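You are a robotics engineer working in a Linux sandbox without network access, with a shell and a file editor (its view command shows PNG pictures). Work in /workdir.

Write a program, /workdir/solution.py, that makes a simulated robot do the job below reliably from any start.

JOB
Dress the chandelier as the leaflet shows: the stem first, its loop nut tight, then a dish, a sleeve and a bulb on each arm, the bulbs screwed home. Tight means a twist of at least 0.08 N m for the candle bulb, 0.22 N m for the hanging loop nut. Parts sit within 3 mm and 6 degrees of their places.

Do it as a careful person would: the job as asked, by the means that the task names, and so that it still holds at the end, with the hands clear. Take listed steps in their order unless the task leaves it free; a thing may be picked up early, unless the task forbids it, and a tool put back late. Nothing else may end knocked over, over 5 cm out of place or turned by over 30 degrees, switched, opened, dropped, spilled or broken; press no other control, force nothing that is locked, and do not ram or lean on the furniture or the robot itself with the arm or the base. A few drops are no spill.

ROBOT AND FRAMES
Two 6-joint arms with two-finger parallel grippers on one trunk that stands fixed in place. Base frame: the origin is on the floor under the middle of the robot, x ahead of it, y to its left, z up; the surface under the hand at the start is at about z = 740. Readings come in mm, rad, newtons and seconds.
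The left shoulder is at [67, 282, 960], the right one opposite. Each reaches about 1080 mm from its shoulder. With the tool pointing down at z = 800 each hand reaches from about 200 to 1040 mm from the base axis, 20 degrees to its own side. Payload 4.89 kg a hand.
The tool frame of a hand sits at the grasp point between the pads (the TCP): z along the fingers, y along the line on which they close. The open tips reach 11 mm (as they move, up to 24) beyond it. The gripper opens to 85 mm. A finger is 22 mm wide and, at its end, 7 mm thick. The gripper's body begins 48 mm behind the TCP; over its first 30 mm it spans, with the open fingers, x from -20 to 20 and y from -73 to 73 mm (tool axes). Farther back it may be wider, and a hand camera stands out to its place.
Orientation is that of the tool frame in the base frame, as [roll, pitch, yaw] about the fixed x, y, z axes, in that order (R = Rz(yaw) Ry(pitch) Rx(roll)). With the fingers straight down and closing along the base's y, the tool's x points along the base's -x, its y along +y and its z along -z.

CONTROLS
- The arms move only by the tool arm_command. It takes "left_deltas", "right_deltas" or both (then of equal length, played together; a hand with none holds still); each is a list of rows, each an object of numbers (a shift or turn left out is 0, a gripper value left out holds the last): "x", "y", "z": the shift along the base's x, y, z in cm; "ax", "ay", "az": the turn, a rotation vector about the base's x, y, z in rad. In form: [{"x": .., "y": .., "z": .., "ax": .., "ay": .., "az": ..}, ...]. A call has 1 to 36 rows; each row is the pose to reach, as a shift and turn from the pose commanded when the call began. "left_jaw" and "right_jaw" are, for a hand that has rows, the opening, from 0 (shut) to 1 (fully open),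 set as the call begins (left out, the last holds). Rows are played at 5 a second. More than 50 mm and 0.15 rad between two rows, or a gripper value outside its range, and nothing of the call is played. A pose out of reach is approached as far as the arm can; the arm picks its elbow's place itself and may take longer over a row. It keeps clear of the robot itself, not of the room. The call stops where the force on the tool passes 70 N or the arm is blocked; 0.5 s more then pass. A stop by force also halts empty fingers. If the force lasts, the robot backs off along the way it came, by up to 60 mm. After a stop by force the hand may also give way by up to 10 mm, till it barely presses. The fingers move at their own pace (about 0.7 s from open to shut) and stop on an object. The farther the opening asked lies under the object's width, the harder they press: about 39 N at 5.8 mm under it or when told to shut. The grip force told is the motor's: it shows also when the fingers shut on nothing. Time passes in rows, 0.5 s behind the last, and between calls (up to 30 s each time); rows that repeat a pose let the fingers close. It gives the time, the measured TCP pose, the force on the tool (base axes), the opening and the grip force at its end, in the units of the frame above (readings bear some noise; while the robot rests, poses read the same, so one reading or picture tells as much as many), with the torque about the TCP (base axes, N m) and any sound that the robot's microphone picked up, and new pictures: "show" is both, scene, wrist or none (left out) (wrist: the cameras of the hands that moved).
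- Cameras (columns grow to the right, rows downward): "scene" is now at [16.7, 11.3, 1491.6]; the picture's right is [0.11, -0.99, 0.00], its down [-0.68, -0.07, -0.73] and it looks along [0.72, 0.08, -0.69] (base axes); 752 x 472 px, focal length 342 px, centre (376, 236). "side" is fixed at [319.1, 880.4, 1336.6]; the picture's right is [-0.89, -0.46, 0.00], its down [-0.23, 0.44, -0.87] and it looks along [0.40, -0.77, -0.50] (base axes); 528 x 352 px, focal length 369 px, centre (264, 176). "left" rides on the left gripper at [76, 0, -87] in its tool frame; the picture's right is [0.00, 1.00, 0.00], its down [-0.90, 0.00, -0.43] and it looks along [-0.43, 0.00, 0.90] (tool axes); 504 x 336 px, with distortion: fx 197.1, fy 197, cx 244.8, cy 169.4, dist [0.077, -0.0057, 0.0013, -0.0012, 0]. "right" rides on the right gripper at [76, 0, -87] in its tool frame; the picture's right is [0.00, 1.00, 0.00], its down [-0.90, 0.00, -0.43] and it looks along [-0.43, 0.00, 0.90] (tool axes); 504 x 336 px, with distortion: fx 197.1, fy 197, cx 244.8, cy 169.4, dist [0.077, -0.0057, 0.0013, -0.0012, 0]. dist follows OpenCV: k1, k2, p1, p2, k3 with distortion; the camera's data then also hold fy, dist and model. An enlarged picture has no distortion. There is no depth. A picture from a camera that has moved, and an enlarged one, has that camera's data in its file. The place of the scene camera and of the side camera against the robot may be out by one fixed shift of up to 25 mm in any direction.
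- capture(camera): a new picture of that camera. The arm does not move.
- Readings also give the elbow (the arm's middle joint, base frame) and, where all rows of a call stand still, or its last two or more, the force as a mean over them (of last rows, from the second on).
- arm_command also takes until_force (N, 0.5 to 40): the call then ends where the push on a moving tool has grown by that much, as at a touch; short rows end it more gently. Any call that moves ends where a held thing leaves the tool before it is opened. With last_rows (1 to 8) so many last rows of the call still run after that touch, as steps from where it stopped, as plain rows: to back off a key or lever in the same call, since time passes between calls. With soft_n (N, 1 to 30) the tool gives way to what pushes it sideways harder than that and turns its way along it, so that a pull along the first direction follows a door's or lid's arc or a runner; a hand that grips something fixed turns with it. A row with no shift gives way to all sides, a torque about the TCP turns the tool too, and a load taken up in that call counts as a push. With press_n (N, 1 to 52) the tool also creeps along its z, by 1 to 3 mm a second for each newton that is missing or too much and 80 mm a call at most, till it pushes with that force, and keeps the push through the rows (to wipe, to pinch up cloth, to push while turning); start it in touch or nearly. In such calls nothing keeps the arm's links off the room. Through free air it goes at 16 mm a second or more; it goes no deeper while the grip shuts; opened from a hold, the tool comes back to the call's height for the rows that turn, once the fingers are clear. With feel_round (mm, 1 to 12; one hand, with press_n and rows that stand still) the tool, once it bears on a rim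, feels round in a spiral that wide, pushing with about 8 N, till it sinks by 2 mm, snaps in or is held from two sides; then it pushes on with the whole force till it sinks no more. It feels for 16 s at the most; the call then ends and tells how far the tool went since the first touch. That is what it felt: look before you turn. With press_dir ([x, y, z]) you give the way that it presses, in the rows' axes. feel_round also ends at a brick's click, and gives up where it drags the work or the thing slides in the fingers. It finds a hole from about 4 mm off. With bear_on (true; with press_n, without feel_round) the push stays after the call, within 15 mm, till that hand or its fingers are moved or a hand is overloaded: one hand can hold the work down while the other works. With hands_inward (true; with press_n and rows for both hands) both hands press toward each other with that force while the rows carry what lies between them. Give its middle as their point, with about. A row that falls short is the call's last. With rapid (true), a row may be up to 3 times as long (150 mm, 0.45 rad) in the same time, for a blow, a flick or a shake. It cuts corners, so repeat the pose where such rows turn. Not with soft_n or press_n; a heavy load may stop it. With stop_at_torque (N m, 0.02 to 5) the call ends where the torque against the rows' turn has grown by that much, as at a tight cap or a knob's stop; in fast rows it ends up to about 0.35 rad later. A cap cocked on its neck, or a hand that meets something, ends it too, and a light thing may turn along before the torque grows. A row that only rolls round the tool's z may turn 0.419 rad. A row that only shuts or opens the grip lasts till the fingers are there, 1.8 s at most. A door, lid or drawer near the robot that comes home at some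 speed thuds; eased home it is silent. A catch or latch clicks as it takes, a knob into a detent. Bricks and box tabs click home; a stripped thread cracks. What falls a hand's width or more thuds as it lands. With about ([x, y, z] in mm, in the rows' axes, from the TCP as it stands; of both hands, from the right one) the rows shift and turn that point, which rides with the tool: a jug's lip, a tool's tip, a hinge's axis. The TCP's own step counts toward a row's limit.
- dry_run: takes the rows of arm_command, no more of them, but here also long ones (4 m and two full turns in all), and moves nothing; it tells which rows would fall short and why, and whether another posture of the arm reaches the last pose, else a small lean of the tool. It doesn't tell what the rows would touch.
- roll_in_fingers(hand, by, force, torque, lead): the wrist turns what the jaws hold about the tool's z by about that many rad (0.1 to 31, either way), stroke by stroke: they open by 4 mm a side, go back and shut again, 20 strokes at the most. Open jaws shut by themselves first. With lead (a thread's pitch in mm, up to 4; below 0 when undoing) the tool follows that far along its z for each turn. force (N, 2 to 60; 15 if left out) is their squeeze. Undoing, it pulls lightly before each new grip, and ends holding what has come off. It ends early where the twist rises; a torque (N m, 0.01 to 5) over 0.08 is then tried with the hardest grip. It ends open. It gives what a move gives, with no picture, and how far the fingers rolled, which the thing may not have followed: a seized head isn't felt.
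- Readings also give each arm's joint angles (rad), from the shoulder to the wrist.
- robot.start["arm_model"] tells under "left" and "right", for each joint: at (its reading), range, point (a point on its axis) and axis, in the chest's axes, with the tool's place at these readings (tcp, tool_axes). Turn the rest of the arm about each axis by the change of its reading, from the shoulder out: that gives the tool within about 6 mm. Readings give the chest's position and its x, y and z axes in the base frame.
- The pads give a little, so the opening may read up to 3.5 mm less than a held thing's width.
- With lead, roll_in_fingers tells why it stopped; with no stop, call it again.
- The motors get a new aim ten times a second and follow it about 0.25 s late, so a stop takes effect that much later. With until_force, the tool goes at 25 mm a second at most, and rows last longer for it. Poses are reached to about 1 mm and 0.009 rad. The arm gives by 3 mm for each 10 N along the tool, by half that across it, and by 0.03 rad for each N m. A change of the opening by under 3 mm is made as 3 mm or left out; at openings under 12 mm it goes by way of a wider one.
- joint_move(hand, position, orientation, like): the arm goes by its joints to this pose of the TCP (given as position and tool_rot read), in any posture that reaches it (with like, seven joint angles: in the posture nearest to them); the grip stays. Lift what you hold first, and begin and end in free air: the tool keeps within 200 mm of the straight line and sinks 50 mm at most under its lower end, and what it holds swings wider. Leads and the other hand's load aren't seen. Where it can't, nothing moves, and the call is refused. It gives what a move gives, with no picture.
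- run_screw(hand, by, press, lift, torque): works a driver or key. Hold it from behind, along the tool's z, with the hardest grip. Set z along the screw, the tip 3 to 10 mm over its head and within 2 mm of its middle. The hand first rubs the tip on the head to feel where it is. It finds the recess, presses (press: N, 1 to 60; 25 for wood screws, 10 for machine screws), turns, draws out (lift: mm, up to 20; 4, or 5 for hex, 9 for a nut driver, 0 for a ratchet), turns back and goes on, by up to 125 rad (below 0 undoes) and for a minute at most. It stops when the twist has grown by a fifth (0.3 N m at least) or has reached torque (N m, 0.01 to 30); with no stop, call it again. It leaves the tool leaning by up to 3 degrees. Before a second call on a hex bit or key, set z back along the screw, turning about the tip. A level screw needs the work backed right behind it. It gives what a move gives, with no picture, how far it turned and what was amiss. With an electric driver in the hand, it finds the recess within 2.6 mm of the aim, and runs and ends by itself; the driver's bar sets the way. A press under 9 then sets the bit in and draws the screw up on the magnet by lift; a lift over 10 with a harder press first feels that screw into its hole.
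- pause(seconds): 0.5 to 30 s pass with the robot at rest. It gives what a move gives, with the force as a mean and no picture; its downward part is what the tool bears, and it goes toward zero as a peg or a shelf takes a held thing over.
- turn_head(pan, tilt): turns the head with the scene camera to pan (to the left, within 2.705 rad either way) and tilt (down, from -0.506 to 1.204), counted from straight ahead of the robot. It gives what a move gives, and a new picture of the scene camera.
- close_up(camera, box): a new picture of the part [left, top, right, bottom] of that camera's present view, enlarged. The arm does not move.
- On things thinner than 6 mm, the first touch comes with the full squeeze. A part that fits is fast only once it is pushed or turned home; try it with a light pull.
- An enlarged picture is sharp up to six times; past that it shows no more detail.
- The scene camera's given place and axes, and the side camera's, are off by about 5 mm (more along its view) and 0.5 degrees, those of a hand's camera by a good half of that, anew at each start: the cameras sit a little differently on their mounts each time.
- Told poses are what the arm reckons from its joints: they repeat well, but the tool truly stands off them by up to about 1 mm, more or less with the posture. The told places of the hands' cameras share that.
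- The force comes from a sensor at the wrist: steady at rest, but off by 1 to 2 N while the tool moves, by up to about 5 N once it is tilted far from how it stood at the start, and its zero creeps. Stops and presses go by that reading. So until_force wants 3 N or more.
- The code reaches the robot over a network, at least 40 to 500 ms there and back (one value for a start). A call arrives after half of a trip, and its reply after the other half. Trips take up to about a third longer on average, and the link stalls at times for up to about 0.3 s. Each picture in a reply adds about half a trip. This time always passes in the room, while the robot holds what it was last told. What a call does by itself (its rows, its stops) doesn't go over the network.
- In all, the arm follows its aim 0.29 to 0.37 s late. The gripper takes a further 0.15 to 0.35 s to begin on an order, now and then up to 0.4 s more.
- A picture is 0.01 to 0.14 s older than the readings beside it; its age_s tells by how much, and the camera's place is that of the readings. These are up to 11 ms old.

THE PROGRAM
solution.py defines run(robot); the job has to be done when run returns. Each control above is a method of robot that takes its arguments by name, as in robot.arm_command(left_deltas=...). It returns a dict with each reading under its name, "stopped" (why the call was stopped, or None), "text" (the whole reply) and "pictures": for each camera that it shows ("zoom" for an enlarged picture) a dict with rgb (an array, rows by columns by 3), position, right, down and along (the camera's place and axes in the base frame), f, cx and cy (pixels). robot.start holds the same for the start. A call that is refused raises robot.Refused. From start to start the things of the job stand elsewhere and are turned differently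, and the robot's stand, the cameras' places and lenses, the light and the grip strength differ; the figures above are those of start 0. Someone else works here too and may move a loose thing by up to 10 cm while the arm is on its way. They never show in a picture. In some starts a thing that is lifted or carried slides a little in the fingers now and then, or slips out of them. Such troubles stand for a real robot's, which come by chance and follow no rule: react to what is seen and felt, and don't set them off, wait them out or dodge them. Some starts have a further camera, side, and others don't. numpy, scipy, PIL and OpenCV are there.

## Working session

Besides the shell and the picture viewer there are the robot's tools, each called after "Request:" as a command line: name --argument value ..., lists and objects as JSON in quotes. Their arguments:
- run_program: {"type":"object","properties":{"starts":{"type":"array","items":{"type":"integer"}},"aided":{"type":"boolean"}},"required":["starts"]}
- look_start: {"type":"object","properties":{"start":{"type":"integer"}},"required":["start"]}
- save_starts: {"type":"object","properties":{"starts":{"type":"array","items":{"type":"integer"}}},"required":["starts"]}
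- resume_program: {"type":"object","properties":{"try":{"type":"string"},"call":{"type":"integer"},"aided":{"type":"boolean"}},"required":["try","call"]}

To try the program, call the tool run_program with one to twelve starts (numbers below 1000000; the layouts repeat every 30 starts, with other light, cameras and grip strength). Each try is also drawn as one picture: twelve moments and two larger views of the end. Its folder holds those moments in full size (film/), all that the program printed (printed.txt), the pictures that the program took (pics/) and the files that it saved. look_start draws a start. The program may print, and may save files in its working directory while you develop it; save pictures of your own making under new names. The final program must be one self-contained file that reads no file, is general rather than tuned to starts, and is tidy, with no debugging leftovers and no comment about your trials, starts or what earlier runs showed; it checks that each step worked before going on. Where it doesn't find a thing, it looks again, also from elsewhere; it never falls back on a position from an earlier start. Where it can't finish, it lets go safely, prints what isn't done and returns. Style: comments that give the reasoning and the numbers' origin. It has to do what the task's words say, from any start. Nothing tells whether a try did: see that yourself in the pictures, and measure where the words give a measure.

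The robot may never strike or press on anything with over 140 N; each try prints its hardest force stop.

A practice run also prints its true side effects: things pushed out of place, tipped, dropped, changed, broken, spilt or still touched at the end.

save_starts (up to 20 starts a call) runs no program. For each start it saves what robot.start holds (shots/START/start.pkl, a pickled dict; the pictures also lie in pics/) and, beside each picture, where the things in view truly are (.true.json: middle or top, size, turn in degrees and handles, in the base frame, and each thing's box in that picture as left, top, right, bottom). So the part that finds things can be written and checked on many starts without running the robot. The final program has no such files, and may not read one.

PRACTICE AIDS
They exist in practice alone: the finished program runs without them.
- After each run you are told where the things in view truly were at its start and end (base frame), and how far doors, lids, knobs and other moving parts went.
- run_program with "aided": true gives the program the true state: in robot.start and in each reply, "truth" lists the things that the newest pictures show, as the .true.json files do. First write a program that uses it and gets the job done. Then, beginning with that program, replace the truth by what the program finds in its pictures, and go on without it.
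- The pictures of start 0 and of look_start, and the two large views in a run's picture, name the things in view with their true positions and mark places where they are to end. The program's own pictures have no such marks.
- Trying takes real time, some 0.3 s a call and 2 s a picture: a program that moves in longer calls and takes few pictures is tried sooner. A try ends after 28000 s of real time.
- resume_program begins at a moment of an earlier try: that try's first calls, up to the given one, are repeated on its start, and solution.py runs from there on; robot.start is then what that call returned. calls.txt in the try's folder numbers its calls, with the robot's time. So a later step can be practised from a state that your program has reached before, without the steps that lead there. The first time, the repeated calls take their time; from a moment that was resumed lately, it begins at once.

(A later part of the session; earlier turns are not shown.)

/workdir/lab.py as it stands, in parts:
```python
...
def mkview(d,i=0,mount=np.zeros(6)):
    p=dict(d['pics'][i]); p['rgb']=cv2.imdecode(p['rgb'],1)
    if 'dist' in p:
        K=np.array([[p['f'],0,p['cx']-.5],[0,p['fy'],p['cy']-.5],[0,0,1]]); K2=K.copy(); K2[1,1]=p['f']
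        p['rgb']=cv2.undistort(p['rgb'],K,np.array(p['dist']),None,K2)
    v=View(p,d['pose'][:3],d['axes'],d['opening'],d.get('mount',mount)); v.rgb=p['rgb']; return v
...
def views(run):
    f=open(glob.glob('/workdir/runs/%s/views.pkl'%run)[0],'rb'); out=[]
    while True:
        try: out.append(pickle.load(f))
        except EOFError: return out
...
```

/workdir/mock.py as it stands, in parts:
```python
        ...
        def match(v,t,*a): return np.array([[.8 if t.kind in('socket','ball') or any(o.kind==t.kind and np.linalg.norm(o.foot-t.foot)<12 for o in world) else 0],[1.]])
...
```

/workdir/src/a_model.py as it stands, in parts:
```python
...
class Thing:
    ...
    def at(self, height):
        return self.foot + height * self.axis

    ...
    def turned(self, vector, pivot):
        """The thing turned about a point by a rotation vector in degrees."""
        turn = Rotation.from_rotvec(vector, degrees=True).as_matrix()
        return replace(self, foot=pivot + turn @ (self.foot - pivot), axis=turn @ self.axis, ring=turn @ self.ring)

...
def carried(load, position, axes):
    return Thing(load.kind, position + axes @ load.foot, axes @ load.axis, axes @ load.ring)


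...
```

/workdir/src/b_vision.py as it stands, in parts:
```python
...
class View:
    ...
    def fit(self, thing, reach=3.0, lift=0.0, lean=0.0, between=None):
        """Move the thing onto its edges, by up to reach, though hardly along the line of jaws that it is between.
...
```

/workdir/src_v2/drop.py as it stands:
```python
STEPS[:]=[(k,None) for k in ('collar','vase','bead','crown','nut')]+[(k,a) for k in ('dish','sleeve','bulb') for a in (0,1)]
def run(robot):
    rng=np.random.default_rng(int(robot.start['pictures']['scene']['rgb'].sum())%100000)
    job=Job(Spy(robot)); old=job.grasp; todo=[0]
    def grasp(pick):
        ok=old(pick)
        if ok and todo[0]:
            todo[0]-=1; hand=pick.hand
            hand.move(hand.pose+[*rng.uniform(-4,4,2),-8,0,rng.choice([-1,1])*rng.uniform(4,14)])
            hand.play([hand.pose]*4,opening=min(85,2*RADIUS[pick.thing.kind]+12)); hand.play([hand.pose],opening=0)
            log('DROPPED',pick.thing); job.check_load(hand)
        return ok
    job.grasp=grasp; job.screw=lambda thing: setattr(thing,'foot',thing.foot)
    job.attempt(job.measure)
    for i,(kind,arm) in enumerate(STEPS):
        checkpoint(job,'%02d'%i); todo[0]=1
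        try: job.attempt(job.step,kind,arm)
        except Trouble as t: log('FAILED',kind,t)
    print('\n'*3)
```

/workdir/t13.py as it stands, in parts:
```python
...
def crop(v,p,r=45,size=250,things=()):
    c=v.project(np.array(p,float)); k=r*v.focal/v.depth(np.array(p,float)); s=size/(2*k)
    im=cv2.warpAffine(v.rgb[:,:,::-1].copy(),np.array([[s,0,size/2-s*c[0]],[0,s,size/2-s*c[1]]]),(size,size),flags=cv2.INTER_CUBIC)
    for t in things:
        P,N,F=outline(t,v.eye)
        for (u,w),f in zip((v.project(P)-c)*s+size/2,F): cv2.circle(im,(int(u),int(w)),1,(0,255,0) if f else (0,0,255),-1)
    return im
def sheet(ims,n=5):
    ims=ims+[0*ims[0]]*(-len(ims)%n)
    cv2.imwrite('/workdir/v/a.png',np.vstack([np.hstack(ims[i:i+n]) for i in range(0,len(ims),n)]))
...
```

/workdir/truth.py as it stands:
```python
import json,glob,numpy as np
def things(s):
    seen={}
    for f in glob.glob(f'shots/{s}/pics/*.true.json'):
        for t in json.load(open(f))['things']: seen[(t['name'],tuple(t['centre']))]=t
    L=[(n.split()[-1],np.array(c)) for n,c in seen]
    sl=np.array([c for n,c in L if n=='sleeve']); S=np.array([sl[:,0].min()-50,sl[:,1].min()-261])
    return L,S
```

```bash
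cd /workdir && cat src/devlog.py src/drop.py src/main.py; cat t18.py; cat ev.sh; cat lab.py; cat ed.py
```

```text
import pickle, time, os, copy
np.set_printoptions(precision=1, suppress=True, linewidth=250)
DATA=[]; ROBOT=[]; TRUTH={}
def fmt(a):
    if isinstance(a,Thing): return '%s%s s%.2f%s%s'%(a.kind,a.foot,a.score,'' if a.axis[2]>.9999 else ' brg%d slope%d'%(bearing(a.axis),np.degrees(np.arcsin(np.clip(a.axis[2],-1,1)))),' ring%d,%d'%(bearing(a.ring),np.degrees(np.arcsin(np.clip(a.ring[2],-1,1)))) if a.kind=='nut' else '')
    if isinstance(a,(float,np.floating)): return '%.2f'%a
    if isinstance(a,(list,tuple)): return '['+', '.join(map(fmt,a))+']'
    return str(a)
NOW=[0]
def log(*a): print('%d'%NOW[0],*map(fmt,a))
class Spy:
    def __init__(s,r): s.r=r; s.start=r.start; s.Refused=r.Refused; s.n=0
    def __getattr__(s,name):
        def f(**k):
            out=getattr(s.r,name)(**k); s.n+=1; s.last=out; NOW[0]=out.get('t',NOW[0])
            for key in ('sound','sounds','heard'):
                if out.get(key): log('SOUND',out[key])
            return out
        return f
def _look(self,point,zoom):
    out=self.robot.close_up(camera=self.name,box=self.box(point,zoom)); p=out['pictures']['zoom']
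    v=View(p,self.position,self.axes,self.opening,self.mount)
    q=dict(p); q['rgb']=cv2.imencode('.png',p['rgb'])[1]
    import inspect
    d=dict(tag=inspect.stack()[1].function,hand=self.name,pics=[q],pose=np.r_[self.position,self.pose[3:]],axes=self.axes,opening=self.opening,mount=self.mount.copy(),truth=out.get('truth'),t=NOW[0],call=self.robot.n,load=_td(self.load))
    v.number=len(DATA); DATA.append(0); v.truth=out.get('truth')
    with open('views.pkl','ab') as f: pickle.dump(d,f)
    return v
Hand.look=_look
import base64
def _td(t): return None if t is None else dict(t.__dict__)
def checkpoint(b,tag):
    r=b.hands[0].robot
    start={k:v for k,v in r.start.items() if k not in ('pictures','truth')}
    start['pictures']={k:{**{q:p[q] for q in ('cx','cy','f')},'shape':p['rgb'].shape if 'rgb' in p else p['shape']} for k,p in r.start['pictures'].items()}
    s=dict(start=start,n=r.n,frame=b.frame.__dict__,loose=list(map(_td,b.loose)),fitted=list(map(_td,b.fitted)),racks=b.racks,places=b.places,fallen=b.fallen,hands=[dict(mount=h.mount,aim=h.aim,load=_td(h.load),reading={k:v for k,v in h.reading.items() if k not in('pictures','truth')}) for h in b.hands])
    pickle.dump(s,open('ck_%s.pkl'%tag,'wb')); log('== CK',tag,r.n)
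def _th(t):
    t=dict(t)
    if 'loop' in t: t['ring']=heading(float(t.pop('loop')))
    return Thing(**t)
def restore(robot,text):
    s=pickle.loads(base64.b64decode(text)); robot=Spy(robot); robot.start=s['start']; robot.n=s['n']
    for p in robot.start['pictures'].values(): p['rgb']=np.zeros(p['shape'],'u1')
    b=Job(robot); b.frame=Frame(**s['frame']); b.loose=[_th(t) for t in s['loose']]; b.fitted=[_th(t) for t in s['fitted']]; b.racks=s['racks']; b.places=s.get('places',[]); b.fallen=s.get('fallen',set())
    for h,d in zip(b.hands,s['hands']): h.mount,h.aim,h.reading=d['mount'],d['aim'],d['reading']; h.load=d['load'] and Thing(**d['load'])
    return b
def run(robot):
    rng=np.random.default_rng(int(robot.start['pictures']['scene']['rgb'].sum())%100000)
    job=Job(Spy(robot)); old=job.grasp; todo=[0]
    def grasp(pick):
        ok=old(pick)
        if ok and todo[0]:
            todo[0]-=1; hand=pick.hand
            hand.move(hand.pose+[*rng.uniform(-4,4,2),-12,0,rng.choice([-1,1])*rng.uniform(2,9)])
            hand.play([hand.pose]*4,opening=min(85,2*RADIUS[pick.thing.kind]+12)); hand.play([hand.pose],opening=0)
            log('DROPPED',pick.thing); job.check_load(hand)
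        return ok
    job.grasp=grasp; job.screw=lambda thing: None
    job.attempt(job.measure)
    for i,(kind,arm) in enumerate(STEPS):
        checkpoint(job,'%02d'%i); todo[0]=int(kind=='nut' or kind in('sleeve','bulb') and arm in (1,2))
        try: job.attempt(job.step,kind,arm)
        except Trouble as t: log('FAILED',kind,t)
    print('.'*1500)
def run(robot):
    Job(Spy(robot)).work()
from t14 import *
V=views('018_start16'); ims=[]
for i in (75,76,87):
    d=V[i]; v=mkview(d); th=[]
    if d['load']: th.append(carried(Thing(**d['load']),d['pose'][:3],d['axes']))
    th.append(Thing('sleeve',np.array([878.6,148.9,824.])))
    ims.append(draw(v,th,1,label=False)); print(i,d['pose'].round(1))
V=views('017_start9'); d=V[169]; v=mkview(d); l=dict(d['load']); l['ring']=heading(float(l.pop('loop'))); ims.append(draw(v,[carried(Thing(**l),d['pose'][:3],d['axes'])],1,label=False)); print(d['pose'].round(1))
cv2.imwrite('v/a.png',mont(ims,2,(620,413)))
#!/bin/sh
# ev.sh RUN FROM_CK TO_CK : short event log
grep -E "^[0-9]+ " runs/$1/printed.txt | awk "/== CK $2/{p=1} /== CK $3/{p=0} p" | grep -vE "parts|calib|is not in the fingers| after " | sed -E 's/row.s line, as far along as the tool got/stop/; s/stopped in row.*//; s/\[\[\[.*//; s/ +/ /g' | cut -c1-${4:-150}
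import pickle,sys
exec(''.join(open('/workdir/src/'+f).read() for f in ('a_model.py','b_vision.py','c_bench.py','d_job.py')))
from mont import mont
np.set_printoptions(precision=2, suppress=True, linewidth=200)
def mkview(d,i=0,mount=np.zeros(6)):
    p=dict(d['pics'][i]); p['rgb']=cv2.imdecode(p['rgb'],1)
    if 'dist' in p:
        K=np.array([[p['f'],0,p['cx']-.5],[0,p['fy'],p['cy']-.5],[0,0,1]]); K2=K.copy(); K2[1,1]=p['f']
        p['rgb']=cv2.undistort(p['rgb'],K,np.array(p['dist']),None,K2)
    v=View(p,d['pose'][:3],d['axes'],d['opening'],d.get('mount',mount)); v.rgb=p['rgb']; return v
def draw(v,things,s=2,crop=None,label=True):
    im=cv2.resize(v.rgb[:,:,::-1],None,fx=s,fy=s,interpolation=cv2.INTER_CUBIC)
    for t in things:
        P,N,F=outline(t,v.eye)
        for (u,w),f in zip((v.project(P)+.5)*s-.5,F):
            if abs(u)<1e4 and abs(w)<1e4: cv2.circle(im,(int(u*16),int(w*16)),20,(0,255,0) if f else (0,0,255),-1,cv2.LINE_AA,4)
        if label:
            u,w=np.clip(v.project(t.foot)*s,-1e4,1e4); cv2.putText(im,'%s %.2f'%(t.kind,t.score),(int(u)+10,int(w)+10),0,.5,(0,255,255),1)
    return im
import glob
def views(run):
    f=open(glob.glob('/workdir/runs/%s/views.pkl'%run)[0],'rb'); out=[]
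    while True:
        try: out.append(pickle.load(f))
        except EOFError: return out
def log(*a): print(*a)
class F:
    def __init__(s,p): s.p='/workdir/src/'+p; s.s=open(s.p).read()
    def rep(s,a,b):
        assert s.s.count(a)==1,(a,s.s.count(a)); s.s=s.s.replace(a,b); s.save()
    def cut(s,a,b,new):
        i=s.s.index(a); j=s.s.index(b,i) if b else len(s.s); s.s=s.s[:i]+new+s.s[j:]; s.save()
    def save(s): open(s.p,'w').write(s.s)
```

```bash
cd /workdir && ls runs | tail -30 | tr '\n' ' '; echo; for r in runs/016_* runs/017_* runs/018_*; do echo $r; awk '/== CK 15/{p=1} p' $r/printed.txt | grep -E " beside " | sed -E 's/ +/ /g' | cut -c1-140; done | head -90
```

```text
010_start0 010_start1 010_start21 010_start3 011_start1 012_start1 013_start0 013_start1 013_start25 013_start3 014_start0 014_start1 014_start25 014_start3 015_start101 015_start102 015_start103 015_start120 016_start1 016_start132 016_start133 016_start25 017_start10 017_start5 017_start7 017_start9 018_start12 018_start14 018_start15 018_start16 
runs/016_start1
626 beside 57 az 55.00 12.00 held [ 0.2 0. -0.7] [-0.1 0.2] 0.83 0.83 target [ 0.4 -0. ] 0.88 w 33.70
886 beside 61 az 45.00 12.00 held [ 0.9 0.1 -0.3] [-0.1 -0. ] 0.92 0.92 target [0.8 0.5] 0.90 w 32.70
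991 beside 65 az 40.00 12.00 held [ 1.3 0.1 -1.1] [-0.2 0.2] 0.86 0.86 target [0.7 0.1] 0.90 w 32.00
1096 beside 69 az 60.00 12.00 held [-1.4 -2.3 0.6] [0.1 0.1] 0.79 0.79 target [0.6 0. ] 0.85 w 32.70
1204 beside 73 az 45.00 12.00 held [-1.9 -2.1 -0.1] [ 0.2 -0.1] 0.70 0.70 target [-0.1 0.1] 0.90 w 32.70
runs/016_start132
745 beside 56 az 45.00 12.00 held [ 1.1 0. -0.7] [-0. 0.2] 0.81 0.81 target [0.1 0.8] 0.89 w 33.60
1090 beside 60 az 45.00 12.00 held [ 0.8 0.1 -1.4] [-0. -0.2] 0.87 0.87 target [0.9 0.4] 0.83 w 31.60
1212 beside 64 az 40.00 12.00 held [ 0.6 -0.3 -0.6] [-0.1 0.3] 0.80 0.80 target [-0.1 0.2] 0.89 w 32.00
1325 beside 68 az 55.00 12.00 held [ 1.6 0.2 -0.7] [-0. -0.] 0.73 0.73 target [0.7 0.8] 0.88 w 33.60
1455 beside 72 az 45.00 12.00 held [ 0.9 0.4 -0.8] [-0.2 -0.1] 0.80 0.80 target [0.1 0.6] 0.90 w 32.80
runs/016_start133
791 beside 64 az 55.00 12.00 held [ 0.9 0.1 -0.8] [-0.1 -0. ] 0.80 0.80 target [-0.1 0.5] 0.88 w 33.60
1105 beside 68 az 45.00 12.00 held [ 0.7 0.2 -1.5] [-0. -0.2] 0.84 0.84 target [-0.3 0.4] 0.84 w 31.70
1215 beside 72 az 40.00 12.00 held [ 0.2 0.2 -1. ] [ 0.2 -0.2] 0.77 0.77 target [0.3 0.4] 0.87 w 32.00
1321 beside 76 az 55.00 12.00 held [ 1.3 0.3 -1.1] [-0.1 -0.2] 0.81 0.81 target [ 0. -0.4] 0.87 w 33.30
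1439 beside 80 az 45.00 12.00 held [ 0.5 0.6 -0.8] [-0. 0.2] 0.79 0.79 target [0.4 0.3] 0.90 w 32.60
runs/016_start25
713 beside 56 az 70.00 12.00 held [-0.6 0.6 0.2] [-0.6 -0.2] 0.68 0.68 target [-0.1 -0.5] 0.71 w 33.20
943 beside 60 az 105.00 12.00 held [-1.9 0.3 0.4] [-0.1 -0.1] 0.77 0.77 target [ 0.2 -0.9] 0.72 w 32.50
1063 beside 64 az 40.00 12.00 held [-0. 0.5 -1.7] [-0.1 -0. ] 0.91 0.91 target [ 0.2 -0.2] 0.85 w 31.60
1193 beside 68 az 55.00 12.00 held [-1.5 -0.4 -1.4] [ 0. -0.] 0.98 0.98 target [0.6 1. ] 0.89 w 32.50
1316 beside 72 az 45.00 12.00 held [0.9 1. 0.1] [0. 0.1] 0.82 0.82 target [0.6 0.4] 0.79 w 33.50
runs/017_start10
runs/017_start5
runs/017_start7
runs/017_start9
runs/018_start12
715 beside 61 az 50.00 12.00 held [0.1 1.3 0.7] [-0. -0.2] 0.69 0.69 target [ 0.3 -0.3] 0.88 w 32.80
809 beside 66 az 355.00 9.00 held [0.4 0.4 0.4] [-0.4 -0.1] 0.74 0.74 target [ 0.9 -0.4] 0.88 w 32.80
852 beside 69 az 40.00 12.00 held [0.1 1.6 1.2] [-0.2 -0.2] 0.67 0.67 target [0.1 0.2] 0.89 w 32.80
1157 beside 82 az 55.00 12.00 held [-3. -4.6 0.9] [4.9 9.3] 0.61 0.42 target [ 0.6 -0.2] 0.39 w 33.80
1186 beside 83 az 60.00 12.00 held [-0. 0.1 -1.3] [-0.4 0.4] 0.78 0.78 target [ 0.7 -0.1] 0.68 w 33.50
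1320 beside 90 az 45.00 12.00 held [1.2 3.1 0.1] [-0.2 0.1] 0.64 0.64 target [0.2 0.6] 0.69 w 33.50
runs/018_start14
2190 beside 139 az 45.00 12.00 held [0.2 1.1 0.3] [ 0. -0.1] 0.77 0.77 target [-0.1 -0.1] 0.88 w 33.10
2363 beside 144 az 65.00 12.00 held [0.2 1.8 0.6] [-0. -0.2] 0.76 0.76 target [0.6 0.5] 0.88 w 32.80
2421 beside 147 az 40.00 12.00 held [0.1 0.7 0.6] [-0.1 0.1] 0.51 0.51 target [1.1 0.2] 0.89 w 31.60
2535 beside 153 az 55.00 12.00 held [0.6 1.3 0.8] [-0.5 0.3] 0.59 0.59 target [1. 0.3] 0.87 w 33.60
2764 beside 160 az 45.00 12.00 held [ 1.5 1.5 -0.8] [-0.4 -0.1] 0.78 0.78 target [-1.2 3.1] 0.21 w 31.60
runs/018_start15
858 beside 64 az 50.00 12.00 held [-1. -0.7 0.2] [ 0.1 -0.1] 0.69 0.69 target [-0.2 -0.1] 0.86 w 32.80
948 beside 69 az 355.00 9.00 held [ 0.1 -0.4 0.9] [-0.2 -0. ] 0.68 0.68 target [1.2 0.6] 0.84 w 32.00
991 beside 72 az 40.00 12.00 held [0.7 1.5 0.3] [-0.1 -0. ] 0.80 0.80 target [0.3 1. ] 0.87 w 32.00
1181 beside 80 az 60.00 12.00 held [ 0.4 2.6 -0.8] [-0.3 -0.5] 0.77 0.77 target [-0.6 0. ] 0.71 w 31.70
runs/018_start16
962 beside 70 az 50.00 12.00 held [ 0.7 0.8 -0. ] [-0.1 0.1] 0.69 0.69 target [-0.3 -0.1] 0.84 w 33.20
1063 beside 75 az 355.00 9.00 held [-9.1 0.9 -0.4] [ 9.3 -0.7] 0.77 0.29 target [0.3 0.2] 0.85 w 32.80
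1093 beside 76 az 355.00 9.00 held [ 0.1 0.3 -0.2] [0.2 0.3] 0.81 0.81 target [0.1 0.3] 0.83 w 32.80
1123 beside 77 az 355.00 9.00 held [-0.2 0.3 0.5] [0. 0.4] 0.81 0.81 target [0.1 0.3] 0.85 w 32.40
1240 beside 80 az 355.00 9.00 held [-9.8 1.3 0.1] [ 9.5 -0.6] 0.78 0.30 target [0.3 0.4] 0.86 w 31.60
1270 beside 81 az 355.00 9.00 held [ 0.2 -0.6 -0.2] [0.3 0.3] 0.81 0.81 target [-0. 0.1] 0.84 w 32.00
1300 beside 82 az 355.00 9.00 held [0.1 0. 0.1] [-0.1 0.3] 0.82 0.82 target [-0. 0.2] 0.83 w 32.00
1418 beside 85 az 355.00 9.00 held [-9.8 0.9 0.2] [ 9.6 -0.5] 0.77 0.29 target [0.2 0.3] 0.84 w 32.00
1448 beside 86 az 355.00 9.00 held [ 0.3 -0.2 -0.4] [-0. 0.5] 0.81 0.81 target [-0.2 0.2] 0.83 w 31.60
1507 beside 89 az 40.00 12.00 held [1. 0.8 0.2] [-0.6 0.2] 0.69 0.69 target [-0.2 -0.7] 0.85 w 32.40
1637 beside 95 az 55.00 12.00 held [1.8 1.8 1.1] [0.5 0.3] 0.75 0.75 target [0.4 0.5] 0.58 w 32.80
1719 beside 99 az 55.00 12.00 held [1.2 0.4 1.1] [0.8 0.7] 0.52 0.52 target [-3.4 0.8] 0.04 w 32.80
```

```bash
cd /workdir && cat t14.py t13.py mock.py
```

```text
from t13 import *
def bench(run,tag):
    s=pickle.load(open(f'/workdir/runs/{run}/ck_{tag}.pkl','rb'))
    class R: start=s['start']
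    def mk(t):
        t=dict(t)
        if 'loop' in t and 'loop' not in Thing.__dataclass_fields__: t['ring']=heading(float(t.pop('loop')))
        return Thing(**t)
    b=Job(R); b.frame=Frame(**s['frame']); b.loose=list(map(mk,s['loose'])); b.fitted=list(map(mk,s['fitted'])); b.racks=s['racks']; b.places=s['places']; b.fallen=s['fallen']
    for h,d in zip(b.hands,s['hands']): h.mount,h.aim,h.reading=d['mount'],d['aim'],d['reading']
    return b
def show(t): return '%s mid%s brg%d slope%d s%.2f'%(t.kind,t.middle.round(),bearing(t.axis),np.degrees(np.arcsin(t.axis[2])),t.score)
CASES=[('017_start5',93,'sleeve',[(996,416,758),(851,423,753)]),('017_start5',103,'bulb',[(884,-260,776)]),('017_start7',167,'sleeve',[(822,435,762),(825,357,753)]),('017_start7',177,'bulb',[(887,-130,756),(918,-283,776)]),
 ('017_start9',155,'sleeve',[(834,413,753),(948,416,761)]),('017_start9',167,'bulb',[(730,-260,756),(814,-331,756)]),('017_start10',76,'sleeve',[(939,465,758),(971,233,753)]),('017_start10',88,'bulb',[(712,-368,756)])]+[('017_start5',i,'nut',[(792,-290,752)]) for i in (36,37,38,41,46,47,55,56)]+[('017_start10',i,'nut',[(760,-391,752)]) for i in (37,38,43)]+[('017_start10',i,'nut',[(878,-152,752)]) for i in (55,56)]+[('014_start25',i,'nut',[(715,-390,752)]) for i in ()]
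if __name__=='__main__':
  import time
  ims=[]
  for run,i,kind,ps in CASES:
    b=bench(run,'10'); b.fallen={kind}; b.fitted=[t for t in b.fitted if t.kind!=kind]; v=mkview(views(run)[i])
    for p in ps:
        t0=time.time(); f=[t for t in b.sightings(v,np.array(p,float),60) if np.linalg.norm(t.middle-p)<45]
        print(run,i,p,[show(t) for t in f],'%.0fs'%(time.time()-t0))
        im=crop(v,p,60 if kind!='nut' else 40,180,f); cv2.putText(im,'%s %d'%(run[-2:],i),(4,14),0,.5,(255,255,255),1); ims.append(im)
  sheet(ims,7)
from lab import *
def crop(v,p,r=45,size=250,things=()):
    c=v.project(np.array(p,float)); k=r*v.focal/v.depth(np.array(p,float)); s=size/(2*k)
    im=cv2.warpAffine(v.rgb[:,:,::-1].copy(),np.array([[s,0,size/2-s*c[0]],[0,s,size/2-s*c[1]]]),(size,size),flags=cv2.INTER_CUBIC)
    for t in things:
        P,N,F=outline(t,v.eye)
        for (u,w),f in zip((v.project(P)-c)*s+size/2,F): cv2.circle(im,(int(u),int(w)),1,(0,255,0) if f else (0,0,255),-1)
    return im
def sheet(ims,n=5):
    ims=ims+[0*ims[0]]*(-len(ims)%n)
    cv2.imwrite('/workdir/v/a.png',np.vstack([np.hstack(ims[i:i+n]) for i in range(0,len(ims),n)]))
if __name__=='__main__':
    ims=[]
    for run,ids,p in (('017_start5',(36,37,38,41,46,47,55,56),(792,-290,752)),('017_start10',(37,38,43),(760,-391,752)),('017_start10',(55,56),(878,-152,752)),('017_start10',(28,26),(776,-119,747)),('014_start25',(22,28,29),(760,-390,752))):
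        V=views(run)
        for i in ids:
            if run=='017_start10' and i==26: p=(713,-119,747)
            im=crop(mkview(V[i]),p); cv2.putText(im,'%s %d'%(run[-2:],i),(4,14),0,.5,(255,255,255),1); ims.append(im)
    sheet(ims)
"""Kinematic smoke test of solution.py: python3 mock.py [-v] starts..."""
import sys,pickle,time,os,traceback,numpy as np
from scipy.spatial.transform import Rotation as Rot
from truth import things
os.makedirs('/tmp/mock',exist_ok=True)
verbose='-v' in sys.argv
def one(s):
    G={'__name__':'sol'}; import types; m=types.ModuleType('sol'); sys.modules['sol']=m; G=m.__dict__
    exec(compile(open('/workdir/solution.py').read(),'solution.py','exec'),G)
    Thing=G['Thing']; L,S=things(s); base=np.r_[S,740.]
    world=[Thing(k,np.r_[c[:2],740+G['RACK_FOOT'].get(k,0)]) for k,c in L if k!='bulb']+[Thing('bulb',base+[x,y,3.5]) for x,y in((50,-261),(50,-325),(50,-389),(110,-293),(110,-357))]
    rng=np.random.default_rng(s)
    for _ in range(999):
        p=base+[rng.uniform(-200,-20),rng.uniform(-450,-150),0]
        if all(np.linalg.norm((p-t.foot)[:2])>85 for t in world): break
    world.append(Thing('nut',p,ring=G['heading'](rng.uniform(0,180))))
    class R:
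        class Refused(Exception): pass
        def __init__(r):
            r.start=pickle.load(open(f'/workdir/shots/{s}/start.pkl','rb')); r.s={k:v for k,v in r.start.items() if k!='pictures'}; r.held={}; r.calls=0; r.pics=0; r.turn={}
        def arm_command(r,**k):
            r.calls+=1; r.s=dict(r.s); r.s['stopped']=None; r.s['text']=''; r.s['t']+=.7
            for h in('left','right'):
                rows=k.get(h+'_deltas')
                if not rows: continue
                assert 1<=len(rows)<=36
                p=np.array(r.s[h+'_position'],float); A=Rot.from_euler('xyz',r.s[h+'_tool_rot']); r.s['t']+=.2*len(rows)
                if h+'_jaw' in k:
                    w=85*k[h+'_jaw']; near=[t for t in world if np.linalg.norm((t.foot-p)[:2])<20 and -5<p[2]-t.foot[2]<62]
                    near.sort(key=lambda t:abs(p[2]-t.foot[2]-G['GRIP_HEIGHT'][t.kind]-8))
                    if near and w<2*G['RADIUS'][near[0].kind]-1: w=6.6 if near[0].kind=='nut' and p[2]-near[0].foot[2]>45 else 2*G['RADIUS'][near[0].kind]; r.held[h]=near[0]
                    else: r.held.pop(h,None); r.s[h+'_ft_torque']=[0,0,0]
                    r.s[h+'_gripper_width']=w
                lp,la=np.zeros(3),Rot.identity(); t=r.held.get(h)
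                for row in rows:
                    d=10*np.array([row.get(c,0) for c in 'xyz']); a=Rot.from_rotvec([row.get(c,0) for c in('ax','ay','az')])
                    rv=(a*la.inv()).as_rotvec(); n=np.linalg.norm(rv); roll=n>0 and abs(rv@(a*A).as_matrix()[:,2])/n>.9999
                    assert np.linalg.norm(d-lp)<=50*(3 if k.get('rapid') else 1) and n<=(.45 if k.get('rapid') else .419 if roll else .15),(d-lp,n)
                    if t:
                        foot=p+d+(a*la.inv()).apply(t.foot-p-lp); seat=740+G['SEAT'][t.kind]
                        on=min(np.linalg.norm((foot-base)[:2]),abs(np.linalg.norm((foot-base)[:2])-125))<3
                        floor=seat+({'nut':5.5,'bulb':8}.get(t.kind,0) if r.turn.get(id(t),0)<100 else 0)
                        if on and 'until_force' in k and foot[2]<floor-2.6 and foot[2]>floor-30: r.s['stopped']='touch'; break
                        if on and t.kind in('nut','bulb') and seat-6<foot[2]<seat+12:
                            r.turn[id(t)]=r.turn.get(id(t),0)-np.degrees(rv[2])
                            if r.turn[id(t)]>(1400 if t.kind=='nut' else 1070):
                                r.s[h+'_ft_torque']=[0,0,.5]
                                if 'stop_at_torque' in k: r.s['stopped']='torque'
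                        t.foot=foot; t.axis=(a*la.inv()).apply(t.axis); t.ring=(a*la.inv()).apply(t.ring)
                    lp,la=d,a
                    if '-c' in sys.argv:
                        M=(a*A).as_matrix(); az=G['bearing'](M[:,1])+90; pose=np.r_[p+d,az,np.degrees(np.arctan2(M[:,2]@G['heading'](az),-M[2,2]))]
                        fr=G['Frame'](base,0.); hand=JOB[0].hands[h=='right']; w=r.s[h+'_gripper_width']
                        others=[o for o in world if o is not t and np.linalg.norm((o.foot-p-d)[:2])>16]+[o for o in [fr.rod()]+[fr.socket(i) for i in range(5)] if np.linalg.norm((o.foot-p-d)[:2])>16]
                        posts=np.array(fr.posts()+fr.surroundings()+[q for o in others for q in o.posts()])
                        gap=hand.clearance(pose[None],posts,w)[0]
                        if t:
                            far=np.array([q for o in others if np.linalg.norm((o.foot-t.foot)[:2])>8 for q in o.posts()])
                            gap=min(gap,G['gaps'](t.balls()[None],far)[0]+3)
                        key=len(JOB[0].fitted)
                        if gap<worst.get(key,(float(os.environ.get("GAP",5)),))[0]: worst[key]=(gap,h,pose.round(),sys._getframe(4).f_code.co_name,sys._getframe(5).f_code.co_name)
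                    if r.s['stopped']: break
                r.s[h+'_position']=list(p+lp); r.s[h+'_tool_rot']=list((la*A).as_euler('xyz'))
            return r.s
        def pause(r,seconds): r.s=dict(r.s); r.s['t']+=seconds; return r.s
    robot=R(); JOB=[]; worst={}
    init=G['Job'].__init__
    def ini(self,r): init(self,r); JOB.append(self)
    G['Job'].__init__=ini
    class V:
        number=0
        def __init__(v,hand): v.eye=hand.position+hand.axes@G['CAMERA']; robot.pics+=1; v.held=robot.held.get(hand.name)
        def correct(v,m): pass
        def hide(v,b): pass
        def overlap(v,a,b): return np.linalg.norm(a.middle-b.middle)<10
        def turn_loop(v,n,*a): return n
        def match(v,t,*a): return np.array([[.8 if t.kind in('socket','ball') or any(o.kind==t.kind and np.linalg.norm(o.foot-t.foot)<12 for o in world) else 0],[1.]])
        def fit(v,t,*a,**k): return G['replace'](t,score=.8,foot=t.foot.copy())
        def search(v,t,reach,step,*a):
            return [G['replace'](o,score=.8,foot=o.foot.copy()) for o in world if o.kind==t.kind and np.abs(o.foot-t.foot)[:2].max()<reach and abs(o.foot[2]-t.foot[2])<5 and t.upright]
    G['Hand'].look=lambda self,p,z: V(self)
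    B=G['Bench']
    def ff(self):
        views=[self.survey(h,0) for h in self.hands]+[self.survey(self.hands[0],1)]; self.frame=G['Frame'](base.copy(),0.); return views
    B.find_frame=ff; B.calibrate=lambda self,views: None
    G['checkpoint']=lambda *a: None
    lines=[]; old=G.get('log')
    if not verbose: G['log']=lambda *a: (print(s,*map(G['fmt'],a)) if a[0] in('TROUBLE','SHORT','arc','anew','move out','not there') and (a[0]!='arc' or '-a' in sys.argv) else None)
    t0=time.process_time()
    try: G['run'](robot)
    except Exception: traceback.print_exc()
    for k,v in worst.items(): print('   ',s,k,'%.1f'%v[0],*v[1:])
    print(s,'sim %.0f s, cpu %.0f s, calls %d, pics %d, on frame %d'%(robot.s['t'],time.process_time()-t0,robot.calls,robot.pics,sum(t.foot[2]>810 for t in world)))
for s in sys.argv[1:]:
    if s[0]!='-': one(int(s))
```

```bash
cd /workdir && ./ev.sh 018_start16 16 17 170 | head -70
```

```text
972 == CK 16 273
972 plan bulb[ 890.1 -358.4 744.1] s0.89 right [50. 40.] [0. 0.] 8.55
985 shut 72 bulb[ 891. -358.3 743.8] s0.99 [-0.3 -0.2 0.3] w 33.20 43.3
993 DROPPED bulb[ 890.1 -358.4 744.1] s0.00
996 inspect 73 [bulb[ 950. -263.5 744.4] s0.91, bulb[ 890.3 -295.5 744.2] s0.89, bulb[ 950.1 -327.1 744.3] s0.89, bulb[ 828.8 -367.2 758.7] s0.59 brg-99 slope-1]
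996 plan bulb[ 890.3 -295.5 744.2] s0.89 right [15. 40.] [0. 0.] 8.55
1045 shut 74 bulb[ 890.9 -294.6 743.9] s1.00 [ 0.1 -0.3 -0.2] w 32.80 42.9
1063 beside 75 az 355.00 9.00 held [-9.1 0.9 -0.4] [ 9.3 -0.7] 0.77 0.29 target [0.3 0.2] 0.85 w 32.80
1068 down -0.07 of 6.60 [-0.4 0. ] [ 0.3 -2.1 -1.1] w 32.80 stop
1070 down 0.03 of 6.60 [-0.4 0. ] [ 0.1 -2.4 -1. ] w 32.80 stop
1088 feel -0.07 [ 1. -2.4] [ 0.9 -0.2 5.5] None t: 1088.1
1089 down -0.07 of 6.60 [-0. -2.7] [-0.3 -1.5 -0.2] w 32.80 stop
1093 beside 76 az 355.00 9.00 held [ 0.1 0.3 -0.2] [0.2 0.3] 0.81 0.81 target [0.1 0.3] 0.83 w 32.80
1099 down 0.37 of 6.60 [-0.2 -0.3] [ 0. -1.4 -1.5] w 32.80 stop
1100 down 0.27 of 6.60 [ 0.2 -0.3] [ 0.1 -1.7 -0.9] w 32.80 stop
1118 feel 0.27 [ 1. -3.3] [ 0.2 -0.6 5.6] None t: 1118.4
1120 down 0.07 of 6.60 [ 1.2 -3.2] [-0.7 -1.8 0.2] w 32.40 stop
1123 beside 77 az 355.00 9.00 held [-0.2 0.3 0.5] [0. 0.4] 0.81 0.81 target [0.1 0.3] 0.85 w 32.40
1129 down -0.05 of 6.60 [-0.1 -0.1] [-0.1 -2. -1.3] w 32.40 stop
1130 down 0.05 of 6.60 [-0.6 -0.6] [ 0.1 -1.7 -0.6] w 32.40 stop
1148 feel -0.05 [0.5 1.4] [-2.2 -0.3 5.4] None t: 1148.4
1150 down -0.35 of 6.60 [1.4 1. ] [-0.6 -2.3 -0.2] w 32.40 stop
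1151 TROUBLE the bulb does not go on 
1173 set down bulb[ 881.8 -297.2 744.4] s0.00 brg17 slope80 [ 0.1 -0.7 0.1]
1178 inspect 78 [bulb[ 891.8 -295.2 743.9] s0.93, bulb[ 950.6 -326.6 744.2] s0.91, bulb[ 950.5 -263.1 744.2] s0.91, bulb[ 829.5 -367.3 761.1] s0.69 brg-100 slope-4]
1178 plan bulb[ 891.8 -295.2 743.9] s0.93 right [15. 40.] [0. 0.] 8.55
1222 shut 79 bulb[ 891.5 -294.9 743.9] s1.00 [0.2 0. 0.3] w 32.00 42.7
1240 beside 80 az 355.00 9.00 held [-9.8 1.3 0.1] [ 9.5 -0.6] 0.78 0.30 target [0.3 0.4] 0.86 w 31.60
1245 down 0.13 of 6.60 [-0.7 0.1] [ 0.1 -2.2 -1.1] w 32.00 stop
1247 down 0.03 of 6.60 [0. 0.2] [-0.2 -1.7 -1.7] w 31.60 stop
1264 feel 0.33 [-2. -2.] [ 0.8 -3.3 4.7] None t: 1264.8
1266 down 0.43 of 6.60 [-2.5 -1.9] [-0.3 -2.1 -0.1] w 32.00 stop
1270 beside 81 az 355.00 9.00 held [ 0.2 -0.6 -0.2] [0.3 0.3] 0.81 0.81 target [-0. 0.1] 0.84 w 32.00
1275 down 0.29 of 6.60 [0.3 0.3] [ 0. -2.6 -0.7] w 32.00 stop
1277 down 0.39 of 6.60 [0. 0.5] [ 0.1 -2. -1. ] w 32.00 stop
1294 feel 0.79 [-2.1 -2. ] [ 1. -2.6 3.7] None t: 1294.8
1296 down 0.59 of 6.60 [-2.6 -1.7] [ 0.2 -2.1 -0.9] w 32.00 stop
1300 beside 82 az 355.00 9.00 held [0.1 0. 0.1] [-0.1 0.3] 0.82 0.82 target [-0. 0.2] 0.83 w 32.00
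1305 down 0.41 of 6.60 [-0.2 -0.2] [ 0. -2. -1.] w 32.00 stop
1307 down 0.51 of 6.60 [-0.5 -0.3] [ 0.3 -1.9 -0.9] w 32.00 stop
1325 feel 0.41 [ 1.1 -2.9] [1.3 0.2 5.3] None t: 1325.0
1326 down 0.31 of 6.60 [ 0.8 -2.8] [-0.2 -2.3 -0.8] w 31.60 stop
1328 TROUBLE the bulb does not go on 
1349 set down bulb[ 882.6 -298.1 743.8] s0.00 brg17 slope80 [ 0.6 -0.5 0.2]
1355 inspect 83 [bulb[ 891.4 -294.9 743.9] s0.93, bulb[ 950.3 -326.4 744.2] s0.91, bulb[ 950.2 -262.9 744.2] s0.91, bulb[ 829.8 -367. 760.4] s0.69 brg-100 slope-3]
1355 plan bulb[ 891.4 -294.9 743.9] s0.93 right [15. 40.] [0. 0.] 8.55
1400 shut 84 bulb[ 891.5 -294.9 743.9] s1.00 [-0. -0.3 -0.2] w 32.00 42.8
1418 beside 85 az 355.00 9.00 held [-9.8 0.9 0.2] [ 9.6 -0.5] 0.77 0.29 target [0.2 0.3] 0.84 w 32.00
1423 down 0.07 of 6.60 [ 0.1 -0.5] [ 0. -1.9 -1.4] w 32.00 stop
1425 down 0.07 of 6.60 [-0.3 -0.3] [-0.2 -2.5 -1. ] w 31.60 stop
1443 feel 0.37 [-0.2 1.8] [-1.6 -2.6 6.3] None t: 1443.1
1444 down 0.17 of 6.60 [0.3 2.1] [-0.9 -2.4 0.3] w 31.60 stop
1448 beside 86 az 355.00 9.00 held [ 0.3 -0.2 -0.4] [-0. 0.5] 0.81 0.81 target [-0.2 0.2] 0.83 w 31.60
1454 down 0.42 of 6.60 [-0.2 -0.1] [ 0.1 -2.5 -1. ] w 31.60 stop
1455 down 0.52 of 6.60 [-0.6 0.1] [ 0.1 -2.2 -1. ] w 31.60 stop
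1464 feel 7.12 [-5.7 -1.4] [-0.1 -1.9 -1.1] 
1466 down 7.22 of 6.60 [-6.5 -1.2] [-1. -2.8 -1.6] w 31.60 stop
1469 SOUND thud, thud
```

```bash
cd /workdir && cat > t19.py <<'E'
from t14 import *
V=views('018_start16'); ims=[]
for i in (75,70):
    d=V[i]; v=mkview(d); g=carried(Thing(**d['load']),d['pose'][:3],d['axes']); jaws=d['axes'][:,1]; pivot=g.at(52)
    ims.append(crop(v,g.at(60),40,330)); ims.append(crop(v,g.at(60),40,330,[g]))
    for sw in (0,-10,10):
        m=g.turned(sw*jaws,pivot); f=v.fit(m,8,lift=3,lean=2,between=jaws); print(i,sw,f.foot-g.foot,np.degrees(f.axis[:2]),f.score,v.match(f).ravel() if hasattr(v.match(f),'ravel') else v.match(f))
        if sw==0 or f.score>.7: ims.append(crop(v,g.at(60),40,330,[f]))
    f=v.fit(g,2,lift=3,lean=2,between=jaws); print('near',f.foot-g.foot,f.score)
    while len(ims)%4: ims.append(0*ims[0])
sheet(ims,4)
E
python3 t19.py
```

```text
75 0 [ 2.26 -1.23  0.19] [-0.23  0.  ] 0.2917347252368927 (array([0.3]), array([0.33]))
75 -10 [-9.09  0.89 -0.43] [ 9.29 -0.75] 0.7746407985687256 (array([0.55]), array([0.39]))
75 10 [14.44 -1.83  1.52] [-10.28   0.93] 0.3228208124637604 (array([0.05]), array([0.23]))
near [ 0.58  0.11 -0.99] 0.6023267507553101
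70 0 [ 0.74  0.78 -0.04] [-0.1  0.1] 0.6871228218078613 (array([0.45]), array([0.31]))
70 -10 [-5.68 -6.77  0.48] [6.36 7.65] 0.6666666865348816 (array([0.36]), array([0.28]))
70 10 [12.16 13.98  1.19] [-6.45 -7.58] 0.30377763509750366 (array([0.]), array([0.38]))
near [ 0.74  0.78 -0.04] 0.6871228218078613
```

View /workdir/v/a.png

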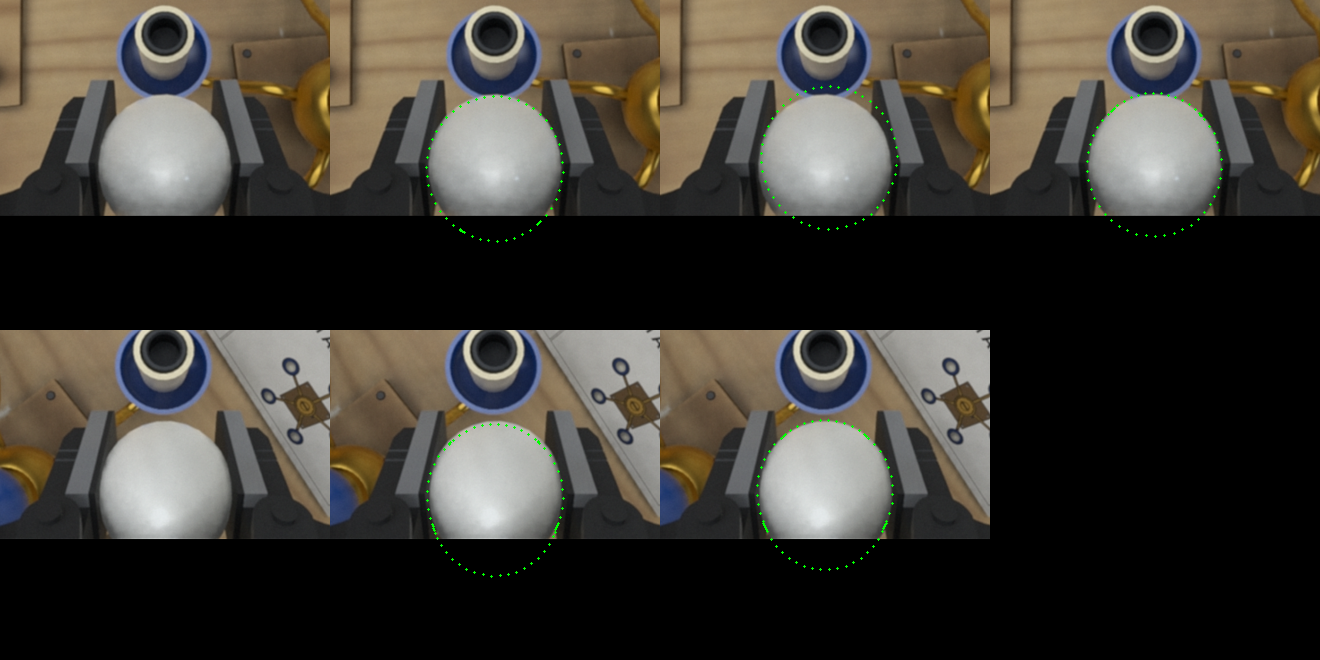

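```bash
cd /workdir && ./ev.sh 018_start12 18 99 150 | grep -vE "inspect|seek" | head -40; echo; ./ev.sh 018_start14 19 99 150 | grep -vE "inspect|seek" | tail -12; echo;  ./ev.sh 018_start15 18 19 150 | grep -vE "inspect|seek" | tail -8; echo; ./ev.sh 018_start16 18 99 150 | grep -vE "inspect|seek"
```

```text
860 == CK 18 273
860 plan bulb[ 948.7 -326.9 743.9] s0.92 right [15. 35.] [0. 0.] 11.70
873 shut 71 bulb[ 949.5 -327. 743.8] s1.00 [-0.2 -0.2 0. ] w 32.40 38.9
880 DROPPED bulb[ 948.7 -326.9 743.9] s0.00
903 plan bulb[ 926.4 -323.8 785.8] s0.72 brg147 slope-7 right [150. -52.1] [0. 0.] 3.67
927 not there 74 [bulb[ 921.8 -320.2 776.4] s0.72 brg147 slope1]
1043 plan bulb[ 926.6 -323.4 786.6] s0.72 brg147 slope-7 right [150. -52.7] [0. 0.] 3.67
1067 not there 79 [bulb[ 921.7 -320. 776.5] s0.74 brg147 slope0, bulb[ 922.4 -375. 765.6] s0.32 brg-109 slope-9]
1098 plan bulb[ 925.2 -324.3 769.7] s0.62 brg146 slope11 right [145. -33.5] [0. 0.] 2.95
1149 shut 81 bulb[ 923.7 -320.5 776.9] s0.90 brg147 slope0 [ 0. -0.3 0.2] w 33.80 38.7
1157 beside 82 az 55.00 12.00 held [-3. -4.6 0.9] [4.9 9.3] 0.61 0.42 target [ 0.6 -0.2] 0.39 w 33.80
1162 down 2.55 of 6.60 [ 0.7 -1. ] [ 2.7 0.7 -0.4] w 33.50 stop
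1163 down 2.65 of 6.60 [ 0.5 -0.8] [ 2.5 0.8 -0.2] w 33.50 stop
1181 feel 2.95 [ 0.5 -0.3] [5.7 1.3 1.5] None t: 1181.3
1182 down 2.95 of 6.60 [ 0.6 -0.3] [ 5.7 1.1 -0.3] w 33.50 stop
1186 beside 83 az 60.00 12.00 held [-0. 0.1 -1.3] [-0.4 0.4] 0.78 0.78 target [ 0.7 -0.1] 0.68 w 33.50
1191 down 4.34 of 6.60 [0.1 0.1] [ 1.8 0.5 -0.5] w 33.50 stop
1194 == CK 19 319
1199 move out [bulb[ 922. -375.1 768.7] s0.53 brg-107 slope-12] [-99.00, -0.28, -99.00, -0.28, -99.00, -0.28, -99.00, -0.28, -99.00, -0.28, -99.00, -0
1199 plan bulb[ 922. -375.1 768.7] s0.53 brg-107 slope-12 right [70. 15.] [0. 0.] -0.28
1243 shut 86 bulb[ 922.8 -373.3 770.5] s0.70 brg-107 slope-13 [-0.4 -0.2 0.3] w 33.10 38.2
1252 set down bulb[ 843.9 -290.5 768.6] s0.00 brg-130 slope-12 [0.3 0.3 0.3]
1271 plan bulb[ 840.1 -290.4 766. ] s0.70 brg-127 slope-9 right [230. -49.2] [0. 0.] 8.05
1310 shut 89 bulb[ 837. -292.4 768.7] s0.69 brg-127 slope-12 [-0.2 0.2 -0.6] w 33.50 39.0
1320 beside 90 az 45.00 12.00 held [1.2 3.1 0.1] [-0.2 0.1] 0.64 0.64 target [0.2 0.6] 0.69 w 33.50
1325 down -1.12 of 6.60 [-1.2 0.7] [ 0.7 1.3 -0.1] w 33.50 stop
1326 down -1.42 of 6.60 [-1. 0.6] [0.8 1.6 0. ] w 33.50 stop
1329 feel 4.18 [-0.7 0. ] [2.2 1. 0.8] 
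1331 down 4.18 of 6.60 [-0.7 0. ] [2.7 0.8 0.3] w 33.80 stop

2543 == CK 19 458
2548 move out [bulb[ 888.5 -306.8 788.6] s0.78 brg-49 slope-11] [-99.00, 4.53, -99.00, 2.68, -99.00, 4.15, -99.00, 4.53, -99.00, 3.79, -99.00, 4.15, -
2548 plan bulb[ 888.5 -306.8 788.6] s0.78 brg-49 slope-11 right [310. 15.] [0. 0.] 4.53
2630 shut 156 bulb[ 888. -305.7 778.8] s0.92 brg-50 slope0 [-0. 0. 0.3] w 31.60 32.7
2647 set down bulb[ 636.4 -312.6 768.1] s0.00 brg30 slope-10 [ 0.1 -0.1 0.9]
2687 plan bulb[ 636.8 -311.8 766.8] s0.79 brg30 slope-10 right [ 30. -50.3] [0. 0.] 10.05
2757 shut 159 bulb[ 639. -310.3 764.7] s0.65 brg30 slope-8 [-0. -0.5 0.2] w 31.60 32.4
2764 beside 160 az 45.00 12.00 held [ 1.5 1.5 -0.8] [-0.4 -0.1] 0.78 0.78 target [-1.2 3.1] 0.21 w 31.60
2769 down 5.09 of 6.60 [-0.1 -1. ] [-2.8 1.3 2.5] w 31.60 stop

1013 shut 74 bulb[ 950. -263.1 743.8] s1.00 [-0.3 0. 0.3] w 32.00 39.5
1021 DROPPED bulb[ 949.6 -263.8 743.9] s0.00
1042 plan bulb[ 893.4 -497.2 769. ] s0.53 brg106 slope-12 right [110. -52.2] [0. 0.] 9.58
1077 not there 77 [bulb[ 866. -400.2 767.9] s0.73 brg-77 slope-12, bulb[1113.5 -329. 770.6] s0.71 brg-89 slope-14]
1113 plan bulb[ 868.3 -402.6 767.4] s0.73 brg-77 slope-10 right [280. -50.7] [0. 0.] 8.05
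1169 shut 79 bulb[ 869.6 -405.5 765.1] s0.91 brg-77 slope-8 [ 0.2 0.1 -0.3] w 32.00 39.5
1181 beside 80 az 60.00 12.00 held [ 0.4 2.6 -0.8] [-0.3 -0.5] 0.77 0.77 target [-0.6 0. ] 0.71 w 31.70
1187 down 4.87 of 6.60 [ 0.4 -0.1] [-2. -2.6 0.6] w 31.70 stop

1516 == CK 18 390
1516 plan bulb[ 951.4 -326.5 743.9] s0.96 right [85. 35.] [0. 0.] 11.70
1530 shut 91 bulb[ 950.8 -326.6 743.8] s1.00 [ 0.3 -1. 0.5] w 33.20 41.6
1537 DROPPED bulb[ 951.4 -326.5 743.9] s0.00
1572 plan bulb[ 828.1 -367. 755.8] s0.68 brg-99 slope1 right [260. -43.7] [0. 0.] 8.80
1625 shut 94 bulb[ 829.3 -369.6 757.9] s0.87 brg-100 slope-1 [-0.5 -0. 0.5] w 32.80 43.0
1637 beside 95 az 55.00 12.00 held [1.8 1.8 1.1] [0.5 0.3] 0.75 0.75 target [0.4 0.5] 0.58 w 32.80
1643 down -1.07 of 6.60 [-0. -0.] [ 0.8 -0.1 1. ] w 32.80 stop
1644 down 0.53 of 6.60 [1.2 0.8] [ 1.1 0.4 -0.1] w 32.80 stop
1646 down 0.53 of 6.60 [1. 0.3] [0.6 0.6 0.2] w 32.80 stop
1652 feel 4.93 [0.8 0.1] [ 1.1 -0.8 0.3] 
1654 down 4.93 of 6.60 [0.9 0.1] [ 0. -0.9 0. ] w 32.80 stop
1656 == CK 19 419
1661 plan bulb[ 951.9 -262.3 777. ] s0.79 brg98 slope0 right [100. -19.3] [-17.7 -43.7] -2.90
1711 shut 98 bulb[ 952.2 -262.2 776. ] s0.84 brg99 slope2 [-0.2 -0.2 0.4] w 32.80 42.9
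1719 beside 99 az 55.00 12.00 held [1.2 0.4 1.1] [0.8 0.7] 0.52 0.52 target [-3.4 0.8] 0.04 w 32.80
1725 down 5.11 of 6.60 [-0.6 -0.6] [-0.6 -1.7 -1. ] w 32.80 stop
```

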